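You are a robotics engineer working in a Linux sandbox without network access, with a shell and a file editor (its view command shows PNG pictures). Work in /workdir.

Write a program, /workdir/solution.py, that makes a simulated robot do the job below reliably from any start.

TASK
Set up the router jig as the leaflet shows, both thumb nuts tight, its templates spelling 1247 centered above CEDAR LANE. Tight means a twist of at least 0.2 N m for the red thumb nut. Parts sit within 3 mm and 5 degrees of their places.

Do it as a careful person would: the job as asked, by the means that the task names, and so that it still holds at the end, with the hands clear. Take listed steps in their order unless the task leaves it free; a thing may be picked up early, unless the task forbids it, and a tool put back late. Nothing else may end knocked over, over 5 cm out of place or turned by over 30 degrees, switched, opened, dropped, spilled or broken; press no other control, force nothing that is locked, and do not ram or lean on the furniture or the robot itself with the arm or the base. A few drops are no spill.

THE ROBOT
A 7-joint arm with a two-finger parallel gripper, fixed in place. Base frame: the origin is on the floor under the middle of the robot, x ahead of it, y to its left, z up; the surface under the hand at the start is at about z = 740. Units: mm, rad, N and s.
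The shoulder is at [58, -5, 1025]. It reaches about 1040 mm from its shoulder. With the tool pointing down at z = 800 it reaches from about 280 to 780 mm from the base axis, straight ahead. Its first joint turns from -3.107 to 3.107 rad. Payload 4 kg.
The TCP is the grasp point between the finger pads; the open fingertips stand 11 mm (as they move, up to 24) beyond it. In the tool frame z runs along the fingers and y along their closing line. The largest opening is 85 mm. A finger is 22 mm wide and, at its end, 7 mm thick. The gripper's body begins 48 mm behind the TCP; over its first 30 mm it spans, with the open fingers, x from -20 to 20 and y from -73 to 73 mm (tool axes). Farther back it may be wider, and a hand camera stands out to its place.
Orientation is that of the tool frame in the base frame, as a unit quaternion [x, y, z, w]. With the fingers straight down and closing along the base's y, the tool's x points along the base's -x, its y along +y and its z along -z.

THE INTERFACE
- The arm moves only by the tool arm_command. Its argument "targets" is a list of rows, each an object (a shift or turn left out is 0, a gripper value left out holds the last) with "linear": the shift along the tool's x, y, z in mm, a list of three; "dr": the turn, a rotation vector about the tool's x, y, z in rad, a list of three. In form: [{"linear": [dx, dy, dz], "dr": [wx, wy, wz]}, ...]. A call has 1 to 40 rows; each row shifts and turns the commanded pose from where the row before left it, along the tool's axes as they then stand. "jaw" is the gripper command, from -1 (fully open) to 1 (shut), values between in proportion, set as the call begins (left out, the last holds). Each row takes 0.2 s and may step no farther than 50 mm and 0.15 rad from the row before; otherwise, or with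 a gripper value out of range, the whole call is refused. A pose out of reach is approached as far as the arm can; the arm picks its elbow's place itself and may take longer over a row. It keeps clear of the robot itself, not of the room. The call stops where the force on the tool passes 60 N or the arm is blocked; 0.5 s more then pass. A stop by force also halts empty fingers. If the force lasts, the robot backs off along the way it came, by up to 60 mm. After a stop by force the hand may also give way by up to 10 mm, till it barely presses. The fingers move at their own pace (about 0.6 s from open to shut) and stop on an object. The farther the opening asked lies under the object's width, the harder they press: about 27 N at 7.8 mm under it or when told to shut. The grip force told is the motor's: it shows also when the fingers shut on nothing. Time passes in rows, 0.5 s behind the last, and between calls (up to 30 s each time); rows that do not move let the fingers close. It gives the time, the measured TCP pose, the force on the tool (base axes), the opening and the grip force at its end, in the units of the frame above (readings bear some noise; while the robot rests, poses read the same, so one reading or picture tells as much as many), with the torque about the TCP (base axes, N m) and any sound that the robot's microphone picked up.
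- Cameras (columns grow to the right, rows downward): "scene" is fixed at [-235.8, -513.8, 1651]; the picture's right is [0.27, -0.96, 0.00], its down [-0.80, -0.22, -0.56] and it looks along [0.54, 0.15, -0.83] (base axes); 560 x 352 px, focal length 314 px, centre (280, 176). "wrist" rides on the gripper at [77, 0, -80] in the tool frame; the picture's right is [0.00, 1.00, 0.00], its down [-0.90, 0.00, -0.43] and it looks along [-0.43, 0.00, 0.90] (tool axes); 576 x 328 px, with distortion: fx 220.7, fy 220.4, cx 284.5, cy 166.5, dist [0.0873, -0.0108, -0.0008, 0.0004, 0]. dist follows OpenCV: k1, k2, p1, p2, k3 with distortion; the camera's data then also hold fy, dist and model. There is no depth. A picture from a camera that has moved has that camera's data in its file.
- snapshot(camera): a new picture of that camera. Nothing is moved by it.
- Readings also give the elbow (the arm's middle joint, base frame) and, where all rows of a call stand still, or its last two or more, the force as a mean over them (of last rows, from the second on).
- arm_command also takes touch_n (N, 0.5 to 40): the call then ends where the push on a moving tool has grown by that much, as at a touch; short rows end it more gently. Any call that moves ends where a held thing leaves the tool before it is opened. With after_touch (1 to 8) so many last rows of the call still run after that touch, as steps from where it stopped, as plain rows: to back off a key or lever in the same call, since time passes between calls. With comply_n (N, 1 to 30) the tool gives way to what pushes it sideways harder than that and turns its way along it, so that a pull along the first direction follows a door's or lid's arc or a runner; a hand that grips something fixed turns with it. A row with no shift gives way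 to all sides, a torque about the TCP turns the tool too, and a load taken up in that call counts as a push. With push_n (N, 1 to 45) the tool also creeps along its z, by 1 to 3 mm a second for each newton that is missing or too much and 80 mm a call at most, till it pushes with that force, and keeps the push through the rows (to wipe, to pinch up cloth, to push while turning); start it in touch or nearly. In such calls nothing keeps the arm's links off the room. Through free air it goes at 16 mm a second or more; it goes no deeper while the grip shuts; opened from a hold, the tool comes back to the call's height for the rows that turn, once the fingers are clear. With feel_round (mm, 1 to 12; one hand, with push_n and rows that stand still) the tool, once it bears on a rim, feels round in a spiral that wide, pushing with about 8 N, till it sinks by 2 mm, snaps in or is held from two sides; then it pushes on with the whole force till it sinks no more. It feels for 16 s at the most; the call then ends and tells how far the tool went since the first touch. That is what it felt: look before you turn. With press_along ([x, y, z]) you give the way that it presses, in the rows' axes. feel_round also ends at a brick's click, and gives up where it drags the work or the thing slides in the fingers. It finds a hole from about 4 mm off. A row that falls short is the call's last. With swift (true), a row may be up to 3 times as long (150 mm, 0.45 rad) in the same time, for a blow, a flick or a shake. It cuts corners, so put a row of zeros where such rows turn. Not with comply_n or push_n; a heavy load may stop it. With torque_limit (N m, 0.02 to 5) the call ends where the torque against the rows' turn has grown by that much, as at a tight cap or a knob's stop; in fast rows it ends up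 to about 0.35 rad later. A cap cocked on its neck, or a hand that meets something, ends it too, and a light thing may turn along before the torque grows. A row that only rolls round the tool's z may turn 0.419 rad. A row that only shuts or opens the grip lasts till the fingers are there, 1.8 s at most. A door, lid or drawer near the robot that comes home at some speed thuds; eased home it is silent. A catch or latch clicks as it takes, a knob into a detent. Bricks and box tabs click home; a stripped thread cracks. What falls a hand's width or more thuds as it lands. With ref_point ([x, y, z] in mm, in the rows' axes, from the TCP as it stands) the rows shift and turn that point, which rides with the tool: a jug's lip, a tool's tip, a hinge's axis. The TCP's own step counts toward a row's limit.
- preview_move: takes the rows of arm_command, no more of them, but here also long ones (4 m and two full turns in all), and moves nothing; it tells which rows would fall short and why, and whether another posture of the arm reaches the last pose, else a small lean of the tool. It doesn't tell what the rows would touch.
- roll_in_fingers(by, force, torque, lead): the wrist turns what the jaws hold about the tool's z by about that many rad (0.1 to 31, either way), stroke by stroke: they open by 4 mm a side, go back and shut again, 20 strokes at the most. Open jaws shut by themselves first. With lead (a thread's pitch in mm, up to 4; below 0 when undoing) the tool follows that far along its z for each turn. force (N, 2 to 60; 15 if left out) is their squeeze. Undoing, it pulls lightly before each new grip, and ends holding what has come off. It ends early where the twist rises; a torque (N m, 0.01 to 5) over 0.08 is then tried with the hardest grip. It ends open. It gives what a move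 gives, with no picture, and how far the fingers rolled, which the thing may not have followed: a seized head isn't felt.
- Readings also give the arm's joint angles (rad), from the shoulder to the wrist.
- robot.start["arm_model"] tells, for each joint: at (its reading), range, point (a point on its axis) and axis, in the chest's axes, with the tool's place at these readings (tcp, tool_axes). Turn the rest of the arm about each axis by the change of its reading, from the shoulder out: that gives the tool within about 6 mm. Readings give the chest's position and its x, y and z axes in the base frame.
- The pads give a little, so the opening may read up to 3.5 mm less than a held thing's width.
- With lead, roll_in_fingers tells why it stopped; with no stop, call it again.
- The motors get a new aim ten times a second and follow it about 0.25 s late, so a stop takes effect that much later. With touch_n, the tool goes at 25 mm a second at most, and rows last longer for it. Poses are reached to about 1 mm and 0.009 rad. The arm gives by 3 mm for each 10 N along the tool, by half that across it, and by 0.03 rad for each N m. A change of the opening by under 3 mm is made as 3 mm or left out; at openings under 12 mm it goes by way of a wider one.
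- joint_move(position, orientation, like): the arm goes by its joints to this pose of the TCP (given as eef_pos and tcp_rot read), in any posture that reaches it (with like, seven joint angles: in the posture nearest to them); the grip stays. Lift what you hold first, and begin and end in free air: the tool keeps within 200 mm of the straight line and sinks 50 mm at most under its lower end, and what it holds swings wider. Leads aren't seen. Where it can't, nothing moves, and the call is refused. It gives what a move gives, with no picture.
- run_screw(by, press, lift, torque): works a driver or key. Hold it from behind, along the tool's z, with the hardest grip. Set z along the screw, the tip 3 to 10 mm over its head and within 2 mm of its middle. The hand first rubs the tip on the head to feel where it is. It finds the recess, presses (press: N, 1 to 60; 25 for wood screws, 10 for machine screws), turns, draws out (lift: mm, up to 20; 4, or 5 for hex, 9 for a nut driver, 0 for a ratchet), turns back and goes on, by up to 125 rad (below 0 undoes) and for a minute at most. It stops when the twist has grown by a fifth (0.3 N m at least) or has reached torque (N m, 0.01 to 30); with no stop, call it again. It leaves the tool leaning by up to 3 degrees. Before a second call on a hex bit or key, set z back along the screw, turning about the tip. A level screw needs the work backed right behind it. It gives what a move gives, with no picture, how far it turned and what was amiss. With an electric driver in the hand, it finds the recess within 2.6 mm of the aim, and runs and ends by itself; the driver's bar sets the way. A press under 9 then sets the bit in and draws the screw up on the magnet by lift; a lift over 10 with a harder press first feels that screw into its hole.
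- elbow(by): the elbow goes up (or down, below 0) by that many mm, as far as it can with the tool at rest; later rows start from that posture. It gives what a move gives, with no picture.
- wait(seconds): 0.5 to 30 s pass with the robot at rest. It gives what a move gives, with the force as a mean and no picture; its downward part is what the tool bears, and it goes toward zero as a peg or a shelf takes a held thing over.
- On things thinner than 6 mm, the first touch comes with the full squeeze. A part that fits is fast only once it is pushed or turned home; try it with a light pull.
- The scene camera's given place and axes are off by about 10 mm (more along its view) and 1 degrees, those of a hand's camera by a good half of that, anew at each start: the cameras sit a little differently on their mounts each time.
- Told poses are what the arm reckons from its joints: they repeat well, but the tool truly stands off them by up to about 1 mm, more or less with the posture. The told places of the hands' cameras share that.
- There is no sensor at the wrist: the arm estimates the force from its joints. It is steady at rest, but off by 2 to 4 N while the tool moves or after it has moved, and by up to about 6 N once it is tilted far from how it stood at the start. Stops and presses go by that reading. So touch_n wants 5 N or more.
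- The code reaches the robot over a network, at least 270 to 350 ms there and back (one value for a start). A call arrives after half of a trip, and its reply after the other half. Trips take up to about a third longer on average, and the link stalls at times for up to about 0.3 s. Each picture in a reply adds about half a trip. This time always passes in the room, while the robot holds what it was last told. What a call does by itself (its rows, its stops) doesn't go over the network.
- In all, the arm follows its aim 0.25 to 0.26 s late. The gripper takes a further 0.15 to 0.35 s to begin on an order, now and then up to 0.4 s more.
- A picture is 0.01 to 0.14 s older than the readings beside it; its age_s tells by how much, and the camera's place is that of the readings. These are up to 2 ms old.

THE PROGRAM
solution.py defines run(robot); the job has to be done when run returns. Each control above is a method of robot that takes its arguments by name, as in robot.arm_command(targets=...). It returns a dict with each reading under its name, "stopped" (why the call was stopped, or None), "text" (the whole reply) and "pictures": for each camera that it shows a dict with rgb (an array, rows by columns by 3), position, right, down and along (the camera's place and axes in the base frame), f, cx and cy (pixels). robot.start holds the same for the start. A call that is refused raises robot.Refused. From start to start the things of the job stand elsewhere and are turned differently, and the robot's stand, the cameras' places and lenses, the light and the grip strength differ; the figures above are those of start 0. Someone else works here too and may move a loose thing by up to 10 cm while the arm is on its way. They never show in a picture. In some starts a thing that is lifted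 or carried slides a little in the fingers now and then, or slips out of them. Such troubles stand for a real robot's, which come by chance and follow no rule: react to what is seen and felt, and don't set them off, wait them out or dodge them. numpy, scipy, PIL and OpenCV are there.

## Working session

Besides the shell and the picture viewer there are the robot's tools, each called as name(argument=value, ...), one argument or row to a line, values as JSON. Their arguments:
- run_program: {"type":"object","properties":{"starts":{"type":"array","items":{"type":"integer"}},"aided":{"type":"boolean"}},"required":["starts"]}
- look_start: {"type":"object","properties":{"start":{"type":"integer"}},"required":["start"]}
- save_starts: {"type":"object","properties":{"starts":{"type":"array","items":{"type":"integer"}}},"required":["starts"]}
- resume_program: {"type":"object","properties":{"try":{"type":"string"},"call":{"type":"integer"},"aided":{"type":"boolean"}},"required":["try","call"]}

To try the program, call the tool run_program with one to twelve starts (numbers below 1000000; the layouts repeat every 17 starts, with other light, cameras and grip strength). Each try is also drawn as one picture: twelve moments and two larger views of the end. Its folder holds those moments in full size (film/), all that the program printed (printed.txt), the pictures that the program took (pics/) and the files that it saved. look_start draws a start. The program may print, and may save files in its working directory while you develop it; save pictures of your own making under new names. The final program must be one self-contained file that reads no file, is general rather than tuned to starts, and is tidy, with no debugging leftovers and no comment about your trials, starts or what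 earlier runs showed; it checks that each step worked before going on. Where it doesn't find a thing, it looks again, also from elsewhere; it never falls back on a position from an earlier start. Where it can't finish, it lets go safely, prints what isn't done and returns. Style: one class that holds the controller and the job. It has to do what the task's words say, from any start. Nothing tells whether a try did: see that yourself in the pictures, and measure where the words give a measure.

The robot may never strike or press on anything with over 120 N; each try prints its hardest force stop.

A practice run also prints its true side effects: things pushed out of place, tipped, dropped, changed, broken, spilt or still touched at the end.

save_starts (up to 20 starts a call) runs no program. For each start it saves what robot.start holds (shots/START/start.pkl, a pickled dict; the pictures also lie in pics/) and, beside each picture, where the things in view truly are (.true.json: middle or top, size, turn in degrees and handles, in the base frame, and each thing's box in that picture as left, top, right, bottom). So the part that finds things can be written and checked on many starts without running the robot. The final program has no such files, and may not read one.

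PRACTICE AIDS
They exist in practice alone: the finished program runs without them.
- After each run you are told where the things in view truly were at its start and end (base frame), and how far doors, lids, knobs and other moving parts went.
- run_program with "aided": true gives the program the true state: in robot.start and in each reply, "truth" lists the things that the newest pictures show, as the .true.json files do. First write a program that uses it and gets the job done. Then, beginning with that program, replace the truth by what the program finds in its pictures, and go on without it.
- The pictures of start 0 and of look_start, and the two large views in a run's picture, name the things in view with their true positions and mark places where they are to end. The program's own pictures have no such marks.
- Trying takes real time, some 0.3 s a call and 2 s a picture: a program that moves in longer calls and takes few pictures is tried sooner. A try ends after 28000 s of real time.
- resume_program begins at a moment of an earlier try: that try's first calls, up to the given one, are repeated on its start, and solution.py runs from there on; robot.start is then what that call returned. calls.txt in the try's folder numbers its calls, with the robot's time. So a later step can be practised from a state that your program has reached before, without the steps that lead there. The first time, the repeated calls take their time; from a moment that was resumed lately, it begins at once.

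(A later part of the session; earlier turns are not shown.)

```bash
cd /workdir && ls && wc -l src/*.py harness.py && cat src/a_head.py src/b_init.py
```

```text
__pycache__
an.py
cal1.pkl
cal1.py
cal2.py
dev.py
geo.py
glyphs.pkl
harness.py
job.py
m1.py
m2.py
m3.py
m4.py
mk.sh
pics
runs
sheet.py
shots
show.py
solution.py
src
start0
t1.py
t2.py
t3.py
t4.py
t5.py
t6.py
t7.py
t8.py
t9.py
tl.py
v
  263 src/a_head.py
   19 src/b_init.py
  324 src/c_vision.py
  198 src/d_move.py
  151 src/e_job.py
    4 src/z_run.py
   84 harness.py
 1043 total
"""Set up the router letter jig: rails, clamp bars, thumb nuts, then 1247 above CEDAR LANE.

Poses are 4 x 4 matrices in mm. A part's frame lies in the middle of its top face, with z up and y
along the line on which it is gripped. The jig's frame lies in the middle of the bed, level with the
tops of its end blocks, with x along the writing and y toward the leaflet.
"""
from functools import lru_cache
from itertools import product
from types import SimpleNamespace as Record

import cv2
import numpy as np
from scipy.optimize import least_squares
from scipy.spatial.transform import Rotation

# The words, each with its row (1 is nearer the leaflet) and its first column.
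WORDS = (("1247", 1, 3), ("CEDAR", -1, 0), ("LANE", -1, 6))

THICK = 10.0  # of rails, bars and templates
POST_X, POST_Y, STUD_TOP, DOWEL_TOP, BOARD_WIDTH = 205.0, 60.0, 33.0, 20.0, 148.0
PIN_Y, PIN_HEIGHT, COLUMNS = 17.0, 7.0, 36.0 * (np.arange(10) - 4.5)
NUT_RADIUS, NUT_HEIGHT, THREAD_PITCH = 12.5, 15.0, 1.0
TABLE_Z, JIG_HEIGHT, MAT_HEIGHT, RACK_HEIGHT = 740.0, 38.0, 8.0, 16.0

GRIP_DEPTH = 8.5  # of the fingertips under a part's top
CRUISE = STUD_TOP + 14  # the hand and what it holds travel this high over the jig
NEAR, FAR = 160.0, 260.0  # heights of the camera for close and for wide views
TOUCH = 6.0  # N
WIDE_OPEN = 85.0
LEVEL = (20, 20, 3, .0003, .01, .1)  # how far off the pose of something that lies level may be


def shape(size, tint, faces=((0, 0),), thick=THICK, holes=(), bore=0.0, pegs=(), peg_tint=(-.5, -.5, -.5)):
    """A kind of thing: level faces of that size, with holes, and round pegs (x, y, foot, top, radius, rounding).

    A tint is the mix of R, G, B in which a face or peg stands out from what lies behind it.
    """
    return Record(size=size, tint=tint, faces=faces, thick=thick, holes=holes, bore=bore,
                  pegs=np.reshape(pegs, (-1, 6)).astype(float), peg_tint=peg_tint)


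SHAPES = {
    "bed": shape((452, 170), (1, 0, -1), thick=JIG_HEIGHT, peg_tint=(-1, 0, 1),
                 pegs=[(x, y, 10, DOWEL_TOP if y else STUD_TOP, 3, 1)
                       for x in (-POST_X, POST_X) for y in (-POST_Y, 0, POST_Y)]),
    "wide rail": shape((440, 43), (-.4, 0, 1), holes=[(-POST_X, 0), (POST_X, 0)], bore=3.5,
                       pegs=[(x, y, 0, PIN_HEIGHT, 2, 2) for x in COLUMNS for y in (-PIN_Y, PIN_Y)]),
    "narrow rail": shape((440, 14), (-.4, 0, 1), holes=[(-POST_X, 0), (POST_X, 0)], bore=3.5,
                         pegs=[(x, 0, 0, PIN_HEIGHT, 2, 2) for x in COLUMNS]),
    "clamp bar": shape((150, 24), (-1, 0, .3), holes=[(-POST_Y, 0), (0, 0), (POST_Y, 0)], bore=3.3),
    "thumb nut": shape((2 * NUT_RADIUS,) * 2, (0, 0, 0), faces=(), thick=NUT_HEIGHT, holes=[(0, 0)], bore=3,
                       pegs=[(0, 0, -9.5, 0, NUT_RADIUS, 1)], peg_tint=(.7, -1, -.2)),
    "digit": shape((34, 54), (-1, 0, 1), holes=[(0, -21.5), (0, 21.5)], bore=2.5),
    "letter": shape((34, 54), (1, 0, -1), holes=[(0, -21.5), (0, 21.5)], bore=2.5),
}
RAILS, TEMPLATES = ("wide rail", "narrow rail"), ("digit", "letter")
RIM, HOLE, PEG = range(3)  # the sorts of edge

# The strokes cut into the templates, as runs of x, y in mm.
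GLYPHS = {
    "1": [(3.5, 13, 3.5, -13), (2.5, 12, -3, 6.5)],
    "2": [(-6.5, 10.5, -3, 12, 2, 12, 5.5, 9.5, 6.2, 5, 4, 0, -6.5, -11.7, 6.5, -11.7)],
    "4": [(4.5, 13, 4.5, -13), (-1, 7.5, -7.8, -5.3, -1, -5.5), (5, -5.5, 7.8, -5.5)],
    "5": [(5, 12, -5, 12, -6.2, 0), (-1.5, 2, 2, 1.5, 5.5, -1.5, 6.2, -6, 4, -10.5, -1, -12, -6.3, -10.3)],
    "7": [(-6.5, 12, 6, 12, -3.5, -13)],
    "A": [(-9.2, -13, 0, 12.5, 9.2, -13), (-1.2, -6.2, 1.2, -6.2)],
    "C": [(-.7, 11.7, -3, 10.5, -6, 6, -7, 0, -6, -6, -3, -10.5, -.7, -11.7), (4.2, 11.5, 6.5, 10.3),
          (4.2, -11.5, 6.5, -10.3)],
    "D": [(-8.7, 13, -8.7, -13), (-3, 12, 2, 11.5, 6.5, 8, 8.8, 2, 8.8, -2, 6.5, -8, 2, -11.5, -3, -12)],
    "E": [(-6.2, 13, -6.2, -13), (-.5, 12, 6, 12), (-.5, 0, 5, 0), (-.5, -12, 6, -12)],
    "L": [(-6.2, 13, -6.2, -11.7, 6.5, -11.7)],
    "M": [(-9.5, -13, -9.5, 13), (-8, 12, -2.3, -6.5), (2.3, -6.5, 8, 12), (9.5, 13, 9.5, -13)],
    "N": [(-7.5, 13, -7.5, -13), (-1.9, 5.5, 6.5, -12), (7.5, 13, 7.5, -13)],
    "R": [(-7, 13, -7, -13), (-1.2, 12, 2, 11.5, 5.3, 8.5, 5.8, 4, 3.5, -.5, -1.2, -2), (0, -2, 6.5, -13)],
}


class Failed(Exception):
    """A step that did not work."""


# ---------------------------------------------------------------------------------------- geometry

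def frame(position=(0, 0, 0), turn=(0, 0, 0)):
    """A pose from a position and a rotation vector or matrix."""
    pose = np.eye(4)
    turn = np.array(turn, float)
    pose[:3, :3] = turn if turn.ndim == 2 else cv2.Rodrigues(turn)[0]
    pose[:3, 3] = position
    return pose


def flat(x=0.0, y=0.0, z=0.0, yaw=0.0):
    return frame((x, y, z), (0, 0, yaw))


def inverse(pose):
    return frame(-pose[:3, 3] @ pose[:3, :3], pose[:3, :3].T)


def carry(pose, points):
    return np.asarray(points, float) @ pose[:3, :3].T + pose[:3, 3]


def turn_of(pose):
    return Rotation.from_matrix(pose[:3, :3]).as_rotvec()


def nudged(pose, shift=(0, 0, 0), turn=(0, 0, 0)):
    """The pose shifted along, and turned in place about, the base's axes."""
    return frame(pose[:3, 3] + shift, frame(turn=turn)[:3, :3] @ pose[:3, :3])


def yaw_of(pose):
    return np.arctan2(pose[1, 0], pose[0, 0])


def tilt_of(pose):
    return np.arccos(min(1.0, abs(pose[2, 2])))


def gap(pose, other):
    return norm(pose[:3, 3] - other[:3, 3])


def wrap(angle):
    return (angle + np.pi) % (2 * np.pi) - np.pi


def norm(vectors):
    return np.linalg.norm(vectors, axis=-1)


def squared_up(axes):
    """The rotation nearest to three rounded axes."""
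    u, _, vt = np.linalg.svd(np.array(axes, float).T)
    return u @ vt


def grid(xs, ys, z=0.0):
    x, y = np.meshgrid(xs, ys)
    return np.stack([x, y, np.full_like(x, z, dtype=float)], -1)


def ring(centre, radius, count):
    """Points on a level circle, and their outward normals."""
    angles = np.arange(count) * 2 * np.pi / count
    normals = np.stack([np.cos(angles), np.sin(angles), 0 * angles], -1)
    return np.array([*centre, 0.0]) + radius * normals, normals


def between(start, end, pace=20.0):
    """Poses on the straight way to the end, a row apart."""
    shift, turn = end[:3, 3] - start[:3, 3], turn_of(end @ inverse(start))
    count = int(max(norm(shift) / pace, norm(turn) / 0.14)) + 1
    return [nudged(start, part * shift, part * turn) for part in np.arange(1, count + 1) / count]


def skin(box, spacing):
    """Points on the faces of a box that is given by two corners."""
    axes = [np.linspace(low, high, int((high - low) / spacing) + 2) for low, high in zip(*box)]
    points = np.stack(np.meshgrid(*axes), -1).reshape(-1, 3)
    return points[np.any((points == box[0]) | (points == box[1]), 1)]


# ------------------------------------------------------------------------------------------ shapes

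def face_edges(kind):
    """The level edges of a thing, clear of its corners: rows of point, outward normal and sort."""
    form, rows = SHAPES[kind], []
    for middle in form.faces:
        for axis, side in product((0, 1), (-1, 1)):
            reach, normal = form.size[1 - axis] / 2 - 3, side * np.eye(3)[axis]
            places = np.linspace(-reach, reach, int(4 * reach ** 0.6))
            if kind == "bed" and axis == 1:  # between the end blocks lies the narrower work board
                rows += [[x, side * BOARD_WIDTH / 2, 0, *normal, RIM] for x in np.linspace(-178, 178, 90)]
                places = np.add.outer((-POST_X, POST_X), np.linspace(-16, 16, 20)).ravel()
            rows += [[*((*middle, 0) + normal * form.size[axis] / 2 + place * np.eye(3)[1 - axis]), *normal, RIM]
                     for place in places]
    for middle in form.holes:
        rows += [[*point, *-normal, HOLE] for point, normal in zip(*ring(middle, form.bore, 16))]
    return np.array(rows)


def peg_edges(kind, eye):
    """The outlines of a thing's pegs as seen from the eye: rows of point, outward normal and sort."""
    rows = [np.zeros((0, 7))]
    for x, y, foot, top, radius, rounding in SHAPES[kind].pegs:
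        points, normals = ring((x, y), radius, int(4 + 4 * radius))
        slope = np.arctan2(np.sum((points - eye) * normals, 1), eye[2] - top)
        points -= np.where(slope > 0, rounding * (1 - np.cos(slope)), 0)[:, None] * normals
        points[:, 2] = np.where(slope > 0, top - rounding * (1 - np.sin(slope)), foot)
        rows.append(np.c_[points, normals, np.full(len(points), PEG)])
        away = np.array([x - eye[0], y - eye[1]])
        if norm(away) > 2 * radius:
            for side in (-1, 1):
                angle = np.arctan2(away[1], away[0]) + side * np.arccos(-radius / norm(away))
                c, s = np.cos(angle), np.sin(angle)
                rows.append([[x + radius * c, y + radius * s, z, c, s, 0, PEG]
                             for z in np.linspace(foot, top - rounding, 5)[1:-1]])
    return np.vstack(rows)


def solid_boxes(kind):
    """Boxes, as two corners each, that hold a thing's body and then its pegs."""
    form = SHAPES[kind]
    x, y = np.divide(form.size, 2)
    return np.array([((-x, -y, -form.thick), (x, y, 0))]
                    + [((x - r, y - r, min(foot, 0)), (x + r, y + r, top)) for x, y, foot, top, r, _ in form.pegs])


def holes_of(part):
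    return carry(part.pose, [(*hole, 0) for hole in SHAPES[part.kind].holes])


def corners_of(part):
    return carry(part.pose, list(product(*BOXES[part.kind][0].T)))


def glyph_face(strokes):
    """A template's face, 1 where it is solid, at 2 pixels a mm over x -14 .. 14 and y -25 .. 25."""
    face = np.full((408, 232), 255, np.uint8)
    for stroke in strokes:
        run = np.round(np.reshape(stroke, (-1, 2)) * 8 + (115.5, 203.5)).astype(np.int32)
        cv2.polylines(face, [run], False, 0, 28)
    face[:97] = face[311:] = 255
    for row in (32, 376):
        cv2.circle(face, (116, row), 20, 0, -1)
    return cv2.GaussianBlur(face.astype(np.float32) / 255, (0, 0), 5)[4::4, 4::4]


def fingertip(opening):
    """How far the fingertips stand beyond the TCP."""
    return float(np.interp(opening, (0, 20, 30, 42, 55, 64, 75, 85), (24, 24, 23.5, 22.3, 20, 18, 14.8, 11)))


def hand_boxes(opening):
    """Boxes in the tool frame, as two corners each, that hold the two fingers, then their links and the palm."""
    half, tip = opening / 2, fingertip(opening)
    boxes = [((-11.3, side * (half - .3), tip - 40), (11.3, side * (half + 7.3), tip + .3)) for side in (-1, 1)]
    for side in (-1, 1):
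        boxes += [((-14, side * (half + 6), tip - 45), (14, side * (half + 16), tip - 20)),
                  ((-20, side * (half + 2), -70), (20, side * (half / 2 + 58), tip - 38))]
    return np.sort(np.array(boxes + [((-20, -45, -80), (20, 45, -48))], float), axis=1)


@lru_cache(maxsize=None)
def hand_points(opening):
    """Points on the hand, its camera and the wrist, in the tool frame."""
    boxes = hand_boxes(opening)
    behind = np.array([((40, -48, -115), (102, 48, -68)), ((-48, -48, -300), (48, 48, -80))], float)
    return np.vstack([skin(box, spacing) for some, spacing in ((boxes[:2], 3), (boxes[2:], 9), (behind, 25))
                      for box in some])


EDGES = {kind: face_edges(kind) for kind in SHAPES}
BOXES = {kind: solid_boxes(kind) for kind in SHAPES}
FACES = {sign: glyph_face(strokes) for sign, strokes in GLYPHS.items()}
FACE_POINTS = grid(np.arange(-28, 29) / 2, np.arange(-50, 51) / 2)
HALF_TURN = flat(yaw=np.pi)
FINGERS_DOWN = frame(turn=(np.pi, 0, 0))  # the tool, with the camera on the side of +x


class RouterJigJob:
    """Looks, moves and does the job."""

    def __init__(self, robot):
        self.robot = robot
        self.state = robot.start
        self.arm = robot.start["arm_model"]
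        self.chest = np.array(robot.start["chest position"])
        self.aim = self.tool()  # the commanded pose, from which the next rows start
        wrist = robot.start["pictures"]["wrist"]
        camera = frame(wrist["position"], squared_up([wrist[k] for k in ("right", "down", "along")]))
        self.mount = inverse(frame(self.state["eef_pos"], squared_up(self.arm["tool_axes"]))) @ camera
        self.mount_error = np.eye(4)  # from where the hand camera is told to be to where it is
        self.calibrated = False
        self.table = TABLE_Z
        self.jig = None
        self.loose, self.placed = [], []
        self.held = None  # the part in the fingers; its grip is its pose in the tool frame
```

```bash
cd /workdir && cat src/c_vision.py
```

```text
    # ------------------------------------------------------------------------------------ pictures

    def view_of(self, picture, opening=None):
        """A picture with its lens and pose; one from the hand also knows the tool's pose and opening."""
        told = frame(picture["position"], squared_up([picture[k] for k in ("right", "down", "along")]))
        lens = (picture["f"], picture.get("fy", picture["f"]), picture["cx"], picture["cy"])
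        image = cv2.GaussianBlur(np.asarray(picture["rgb"], np.float32), (0, 0), 0.5)
        tool = None if opening is None else told @ inverse(self.mount)
        return Record(image=image, lens=lens, dist=picture.get("dist", np.zeros(5)), told=told, tool=tool,
                      opening=opening, stray=np.eye(4))

    def eye(self, view):
        return view.told if view.tool is None else view.told @ self.mount_error @ view.stray

    def project(self, view, points, eye=None):
        local = carry(inverse(self.eye(view) if eye is None else eye), points)
        x, y = np.moveaxis(np.clip(local[..., :2] / np.maximum(local[..., 2:], 1e-3), -1.6, 1.6), -1, 0)
        k1, k2, p1, p2, k3 = view.dist
        fx, fy, cx, cy = view.lens
        r = x * x + y * y
        gain = 1 + r * (k1 + r * (k2 + r * k3))
        return np.stack([fx * (x * gain + 2 * p1 * x * y + p2 * (r + 2 * x * x)) + cx,
                         fy * (y * gain + p1 * (r + 2 * y * y) + 2 * p2 * x * y) + cy], -1)

    def in_sight(self, view, points):
        """Which points lie in the picture and are not hidden by the hand."""
        pixels = self.project(view, points)
        seen = np.all((pixels > 2) & (pixels < np.array(view.image.shape[1::-1]) - 3), -1)
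        if view.tool is not None:
            eye = (self.mount @ self.mount_error)[:3, 3]
            rays = (carry(inverse(view.tool), points) - eye + 1e-9).astype(np.float32)
            slack = 0.0 if self.calibrated else 8.0
            for low, high in hand_boxes(view.opening):
                a, b = (low - slack - eye) / rays, (high + slack - eye) / rays
                enter, leave = np.minimum(a, b).max(-1), np.maximum(a, b).min(-1)
                seen &= (enter > leave) | (enter > 1) | (leave < 0)
        return seen

    @staticmethod
    def sample(view, pixels):
        where = pixels.astype(np.float32).reshape(-1, pixels.shape[-2], 2)
        colours = cv2.remap(view.image, where, None, cv2.INTER_CUBIC, borderMode=cv2.BORDER_REPLICATE)
        return np.maximum(colours, 0).reshape(*pixels.shape[:-1], 3)

    def colours(self, view, points):
        """The colours that the view shows at a grid of points, and which of them are in sight."""
        return self.sample(view, self.project(view, points)), self.in_sight(view, points)

    # ------------------------------------------------------------------------------- fitting edges

    def match_edges(self, kind, pose, view, reach, span):
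        """Find a thing's edges, up to span along its x, within reach pixels of where the pose puts them.

        Gives each edge's offset in pixels, how far to trust it, and how a small twist of the thing or of
        the camera would move it.
        """
        def pixel(local):
            return self.project(view, carry(pose, local))

        form, to_eye = SHAPES[kind], inverse(self.eye(view)) @ pose
        eye = inverse(to_eye)[:3, 3]
        edges = np.vstack([EDGES[kind], peg_edges(kind, eye)])
        edges = edges[(np.abs(edges[:, 0]) < span) & (norm(edges[:, :3] - eye) < 1.7 * eye[2])]
        for margin in (-1.5, 1.5):
            edges = edges[self.in_sight(view, carry(pose, edges[:, :3] + margin * edges[:, 3:6]))]
        if not len(edges):
            return np.zeros((0, 15))
        points, normals, sort = edges[:, :3], edges[:, 3:6], edges[:, 6]
        centres = pixel(points)
        slopes = np.stack([pixel(points + 0.01 * axis) - centres for axis in np.eye(3)], -1) / 0.01
        along = np.einsum("nij,nj->ni", slopes, np.cross((0, 0, 1.0), normals))
        along /= np.maximum(norm(along), 1e-9)[:, None]
        across = along[:, ::-1] * (1, -1)
        across *= np.sign(np.einsum("ni,nij,nj->n", across, slopes, normals))[:, None]
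        gains = np.einsum("ni,nij->nj", across, slopes)

        # Where the wall below a rim shows, the top stands out by being brighter; a sliver of wall blurs the edge.
        wall = np.where(sort == RIM, -gains[:, 2] * form.thick, 0)
        tint = np.select([(sort == PEG)[:, None], ((sort == HOLE) | (wall > 3))[:, None]],
                         [np.array(form.peg_tint), 0.5], np.array(form.tint, float))
        steps = np.arange(-reach - 1, reach + 1.01, 0.25)
        line = centres[:, None] + across[:, None] * steps[:, None]
        width = np.where(sort == RIM, 1.2, 0.4)[:, None, None] * along[:, None]
        profile = sum(self.sample(view, line + k * width) for k in (-1, 0, 1)) / 3
        fall = np.einsum("nsc,nc->ns", profile[:, :-4] - profile[:, 4:], tint)
        steps = steps[2:-2]
        peaks = (fall[:, 1:-1] >= fall[:, :-2]) & (fall[:, 1:-1] > fall[:, 2:])
        merit = np.where(peaks, fall[:, 1:-1], 0) * np.exp(-0.5 * (steps[1:-1] / reach) ** 2)
        best, each = merit.argmax(1) + 1, np.arange(len(points))
        before, top, after = (fall[each, best + k] for k in (-1, 0, 1))
        offset = steps[best] + 0.125 * (before - after) / np.minimum(before - 2 * top + after, -1e-6)
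        strength = np.where(merit.max(1) > 1.0, top, 0.0)
        trust = strength ** 2 / (strength ** 2 + 36) * np.select([sort == HOLE, wall > 3, wall > 0.4], [20, 2, .2], 5)
        seen_gains = gains @ to_eye[:3, :3].T
        return np.c_[np.where(strength > 0, offset, 9.0), trust, sort, gains, np.cross(points, gains),
                     -seen_gains, -np.cross(carry(to_eye, points), seen_gains)]

    def fit(self, kind, pose, views, reaches=(5, 3, 2, 1.5), spread=(20, 20, 5, .3, .3, .5), span=np.inf):
        """Fit a thing to its edges in the views; spread is how far each of its six freedoms may be off.

        Each sort of edge may also seem swollen or shrunk. Gives the pose, the share of each sort of edge
        that agrees with it, and the last linear system.
        """
        start, stiffness = pose, 1 / np.square([*spread, .3, .3, .3])
        for reach in reaches:
            matches = [self.match_edges(kind, pose, view, reach, span) for view in views]
            found = np.vstack(matches)
            if len(found) < 12:
                return Record(pose=pose, shares=np.zeros(3), score=0.0)
            offset, trust, sorts = found[:, 0], found[:, 1], found[:, 2:3] == (RIM, HOLE, PEG)
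            slopes = np.c_[found[:, 3:9], sorts]
            gone = inverse(start) @ pose
            gone, step = np.r_[gone[:3, 3], turn_of(gone), 0, 0, 0], np.zeros(9)
            for scale in np.geomspace(reach, max(0.35, reach / 6), 6):
                weight = trust / (1 + ((offset - slopes @ step) / scale) ** 2) ** 2
                system = (slopes.T * weight) @ slopes + np.diag(stiffness)
                step = np.linalg.solve(system, (slopes.T * weight) @ offset - stiffness * gone)
            pose = pose @ frame(step[:3], step[3:6])
        rest = offset - slopes @ step
        shares = (np.abs(rest) < 0.7) @ sorts.astype(float) / np.maximum(sorts.sum(0), 1)
        return Record(pose=pose, shares=shares, score=shares[RIM if SHAPES[kind].faces else PEG], swell=step[6:],
                      rest=rest, weight=weight, slopes=slopes, camera_slopes=found[:, 9:], system=system,
                      sources=np.repeat(np.arange(len(views)), [len(match) for match in matches]))

    # ------------------------------------------------------------------------------- finding parts

    def plan_view(self, view, height, pixel=1.0):
        """The level plane at that height as the view shows it: its points, colours and what is in sight."""
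        eye = self.eye(view)
        above = eye[2, 3] - height
        middle = eye[:2, 3] + eye[:2, 2] * 0.5 * above
        span = np.arange(-1.25 * above, 1.25 * above, pixel)
        points = grid(middle[0] + span, middle[1] + span, height)
        seen = self.in_sight(view, points[::3, ::3]).astype(np.uint8)
        seen = cv2.erode(np.kron(seen, np.ones((3, 3), np.uint8))[:len(span), :len(span)], np.ones((5, 5)))
        return Record(points=points, image=self.sample(view, self.project(view, points)), seen=seen > 0)

    @staticmethod
    def dark_spots(plan, radius, least=0.15):
        """Round dark spots of about that radius: their places, and the colours around them."""
        smooth = cv2.GaussianBlur(plan.image, (0, 0), 0.8)
        bright = smooth.max(-1) + 6
        shifts = np.round(ring((0, 0), radius + 1.7, 8)[0][:, :2]).astype(int)
        around = np.sort([np.roll(bright, shift, (0, 1)) for shift in shifts], 0)[1]
        depth = np.where(plan.seen, 1 - cv2.GaussianBlur(bright, (0, 0), radius / 2.5) / around, 0)
        rows, columns = np.nonzero((depth > least) & (depth == cv2.dilate(depth, np.ones((7, 7)))))
        size = len(bright)
        colours = np.median([smooth[(rows + r) % size, (columns + c) % size] for r, c in shifts], 0)
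        return plan.points[rows, columns], colours.reshape(-1, 3)

    @staticmethod
    def hole_pairs(spots, kind, slack):
        """The level poses that put a part's two end holes on two of the spots."""
        first, last = np.array(SHAPES[kind].holes, float)[[0, -1]]
        gaps = norm(spots[:, None] - spots[None])
        own = np.arctan2(*(last - first)[::-1])
        return [flat(*(spots[i] + spots[j]) / 2, np.arctan2(*(spots[j] - spots[i])[1::-1]) - own)
                for i, j in np.argwhere(np.triu(np.abs(gaps - norm(last - first)) < slack))]

    def read_glyph(self, kind, pose, view):
        """The sign on a template: how well it matches, the sign, and the template's upright pose."""
        colours, seen = self.colours(view, carry(pose, FACE_POINTS))
        if seen.mean() < 0.7:
            return 0.0, None, pose
        bright = colours.max(-1)
        face = (bright / (cv2.blur(cv2.dilate(bright, np.ones((13, 13))), (13, 13)) + 1))[seen]
        face = (face - face.mean()) / (face.std() + 1e-6)
        readings = [(float(np.mean(face * (model[seen] - model[seen].mean())) / model[seen].std()), sign, pose @ turn)
                    for sign in GLYPHS if sign.isdigit() == (kind == "digit")
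                    for model, turn in ((FACES[sign], np.eye(4)), (FACES[sign][::-1, ::-1], HALF_TURN))]
        return max(readings, key=lambda reading: reading[0])

    def find_templates(self, view, plan):
        spots, colours = self.dark_spots(plan, SHAPES["digit"].bore)
        warmth = (colours[:, 0] - colours[:, 2]) / (colours.max(1) + 1)
        found = []
        for kind, which in (("digit", warmth < -0.15), ("letter", warmth > 0.3)):
            guesses = [self.read_glyph(kind, pose, view) for pose in self.hole_pairs(spots[which], kind, 8)]
            for match, _, pose in sorted(guesses, key=lambda guess: -guess[0]):
                if match > 0.3 and all(norm(pose[:2, 3] - other.pose[:2, 3]) > 25 for other in found):
                    fitted = self.fit(kind, pose, [view], (4, 4, 3, 2, 1.5), (20, 20, 12, .3, .3, .5))
                    match, sign, pose = self.read_glyph(kind, fitted.pose, view)
                    if match > 0.75 and fitted.score > 0.4:
                        found.append(Record(kind=kind, sign=sign, pose=pose, score=match, views=[view]))
        return found

    def find_strips(self, kinds, views, plans):
        """The rails or clamp bars in the views, found by their end holes and tried by their edges."""
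        def grey(colours):
            return np.ptp(colours, axis=-1) < 0.25 * (colours.max(-1) + 10)

        form, spots = SHAPES[kinds[0]], []
        for view, plan in zip(views, plans):
            places, colours = self.dark_spots(plan, form.bore, 0.3)
            spots += [Record(place=place, view=view, off=norm(place - self.eye(view)[:3, 3]))
                      for place in places[grey(colours)]]
        spots = [spot for spot in spots if not any(
            other.off < spot.off and other.view is not spot.view and norm(other.place - spot.place) < 6 for other in spots)]
        found, reach = [], form.holes[-1][0]
        for guess in self.hole_pairs(np.reshape([spot.place for spot in spots], (-1, 3)), kinds[0], reach / 6):
            line = carry(guess, grid(np.linspace(-reach, reach, 40), [0.0]))
            ends = [min(spots, key=lambda spot: norm(spot.place - end)).view for end in line[0, [0, -1]]]
            ends = ends[:1] if ends[0] is ends[1] else ends
            if np.mean(np.concatenate([grey(colours[seen]) for colours, seen in
                                       (self.colours(view, line) for view in ends)])) < 0.8:
                continue
            for kind in kinds:
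                fitted = self.fit(kind, guess, ends, (5, 4, 3, 2, 1.5), (20, 20, 20, .1, .15, .5))
                if fitted.score > 0.55 and fitted.shares[HOLE] > 0.6:
                    found.append(Record(kind=kind, sign=None, pose=fitted.pose, score=fitted.shares.sum(), views=ends))
        return found

    def find_nuts(self, view, plan):
        red, green, blue = np.moveaxis(plan.image, -1, 0)
        mask = np.uint8((red > 2.6 * green + 10) & (red > 2 * blue + 10) & (green < 1.5 * blue + 15) & plan.seen)
        _, _, boxes, middles = cv2.connectedComponentsWithStats(cv2.morphologyEx(mask, cv2.MORPH_OPEN, np.ones((5, 5))))
        found = []
        for box, middle in zip(boxes[1:], middles[1:]):
            if 250 < box[4] < 1500:
                guess = frame(plan.points[0, 0] + (*middle, 5))
                fitted = self.fit("thumb nut", guess, [view], (6, 4, 3, 2, 1.5), (20, 20, 5, .2, .2, .01))
                if fitted.score > 0.5 and fitted.shares[HOLE] > 0.5:
                    found.append(Record(kind="thumb nut", sign=None, pose=fitted.pose, score=fitted.score, views=[view]))
        return found

    def find_parts(self, views, level):
        """The parts in the views whose tops lie near that level, the best find for each."""
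        plans = [self.plan_view(view, level) for view in views]
        found = self.find_strips(RAILS, views, plans) if self.count(self.placed, RAILS) < 3 else []
        for view, plan in zip(views, plans):
            found += self.find_templates(view, plan) + self.find_nuts(view, plan)
            found += self.find_strips(("clamp bar",), [view], [plan])
        kept = []
        for part in sorted(found, key=lambda part: -part.score):
            if self.table < part.pose[2, 3] < self.table + 90 and not any(self.alike(part, other) for other in kept):
                kept.append(part)
        return kept

    @staticmethod
    def alike(part, other, within=20.0):
        """Whether two finds are of one thing."""
        same = part.kind == other.kind or any({part.kind, other.kind} == set(kinds) for kinds in (RAILS, TEMPLATES))
        return same and norm(part.pose[:2, 3] - other.pose[:2, 3]) < within

    @staticmethod
    def count(parts, kinds):
        return sum(part.kind in kinds for part in parts)

    def find_bed(self, view):
        """The bed's rough pose and how well it matches: a broad board of light wood on a green base."""
        span = np.arange(-1000, 1000, 5.0)
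        colours, seen = self.colours(view, grid(span, span, TABLE_Z + JIG_HEIGHT))
        red, green, blue = np.moveaxis(colours * seen[..., None], -1, 0)
        wood = np.clip((red - blue) / np.median(view.image) - 0.2, 0, 0.3) / 0.3 * (green > 0.55 * red)
        base = np.clip((green - red) / (green + red + 10) - 0.04, 0, 0.06) / 0.06
        near = np.hypot(*np.meshgrid(span, span)) < 850
        best = (-1.0, None)
        for yaw in np.radians(np.arange(0, 180, 3)):
            x, y = np.abs(np.moveaxis(carry(flat(yaw=-yaw), grid(span[148:253], span[148:253])), -1, 0))[:2]
            board, beside = (x < 222) & (y < 70), (x < 240) & (y < 105) & ((x > 228) | (y > 80))
            board, beside = (np.float32(mask / mask.sum()) for mask in (board, beside))
            match = (cv2.filter2D(wood, -1, board - beside) + cv2.filter2D(base, -1, beside)) * near
            row, column = np.unravel_index(match.argmax(), match.shape)
            if match[row, column] > best[0]:
                best = (match[row, column], flat(span[column], span[row], TABLE_Z + JIG_HEIGHT, yaw))
        match, pose = best
        return match, pose if pose[:2, 1] @ pose[:2, 3] > 0 else pose @ HALF_TURN


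    # --------------------------------------------------------------------- calibrating the camera

    def calibrate(self, views):
        """Find how the hand camera truly sits, from templates that are seen from several sides."""
        groups = []
        for view in views:
            for part in self.find_templates(view, self.plan_view(view, self.table + MAT_HEIGHT + THICK)):
                group = next((g for g in groups if g[0].sign == part.sign and gap(g[0].pose, part.pose) < 55), None)
                groups.append([part]) if group is None else group.append(part)
        groups = [group for group in groups if len(group) > 2]
        if len(groups) < 4:
            raise Failed("too few templates are in sight to calibrate the camera")
        in_camera = [[(part.views[0].told, carry(inverse(self.eye(part.views[0])), holes_of(part))) for part in group]
                     for group in groups]

        def scatter(error):
            mount_error = frame(error[:3], error[3:] / 200)
            places = [np.array([carry(told @ mount_error, holes) for told, holes in finds]) for finds in in_camera]
            return np.concatenate([(place - np.median(place, 0)).ravel() for place in places] + [error / 30])

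        error = least_squares(scatter, np.zeros(6), loss="soft_l1").x
        firsts = [inverse(self.eye(group[0].views[0])) @ group[0].pose for group in groups]
        self.mount_error, self.calibrated = frame(error[:3], error[3:] / 200), True
        marks = [Record(kind=group[0].kind, pose=self.eye(group[0].views[0]) @ first,
                        views=[part.views[0] for part in group]) for group, first in zip(groups, firsts)]
        self.refine_mount(marks, (6, 4, 3), (3, 2), (2, 1.5))
        self.table = np.median([mark.pose[2, 3] for mark in marks]) - MAT_HEIGHT - THICK
        return marks

    def refine_mount(self, marks, *rounds):
        """Fit the camera's mount and the marks' poses to all their edges at once.

        Each view may also stray a little by itself, as the arm never stands just where it reckons.
        """
        views = list({id(view): view for mark in marks for view in mark.views}.values())
        stiffness = 1 / np.square([10, 10, 10, .05, .05, .05] + [.2, .2, .2, .0006, .0006, .0006] * len(views))
        for reaches in rounds:
            strays = np.ravel([np.zeros(6)] + [np.r_[view.stray[:3, 3], turn_of(view.stray)] for view in views])
            system, pull = np.diag(stiffness), -stiffness * strays
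            fits = [self.fit(mark.kind, mark.pose, mark.views, reaches) for mark in marks]
            for mark, fitted in zip(marks, fits):
                mark.pose = fitted.pose
                if fitted.score > 0.3:
                    shares = np.array([[True] + [view is other for other in views] for view in mark.views])
                    slopes = (shares[fitted.sources, :, None] * fitted.camera_slopes[:, None]).reshape(-1, len(pull))
                    shared = (slopes.T * fitted.weight) @ fitted.slopes
                    system += (slopes.T * fitted.weight) @ slopes - shared @ np.linalg.solve(fitted.system, shared.T)
                    pull += (slopes.T * fitted.weight) @ fitted.rest
            steps = [frame(step[:3], step[3:]) for step in np.linalg.solve(system, pull).reshape(-1, 6)]
            self.mount_error = self.mount_error @ steps[0]
            for view, step in zip(views, steps[1:]):
                view.stray = view.stray @ step
        if np.median([fitted.shares[HOLE] for fitted in fits]) < 0.75:
            raise Failed("the views do not agree on how the camera sits")
```

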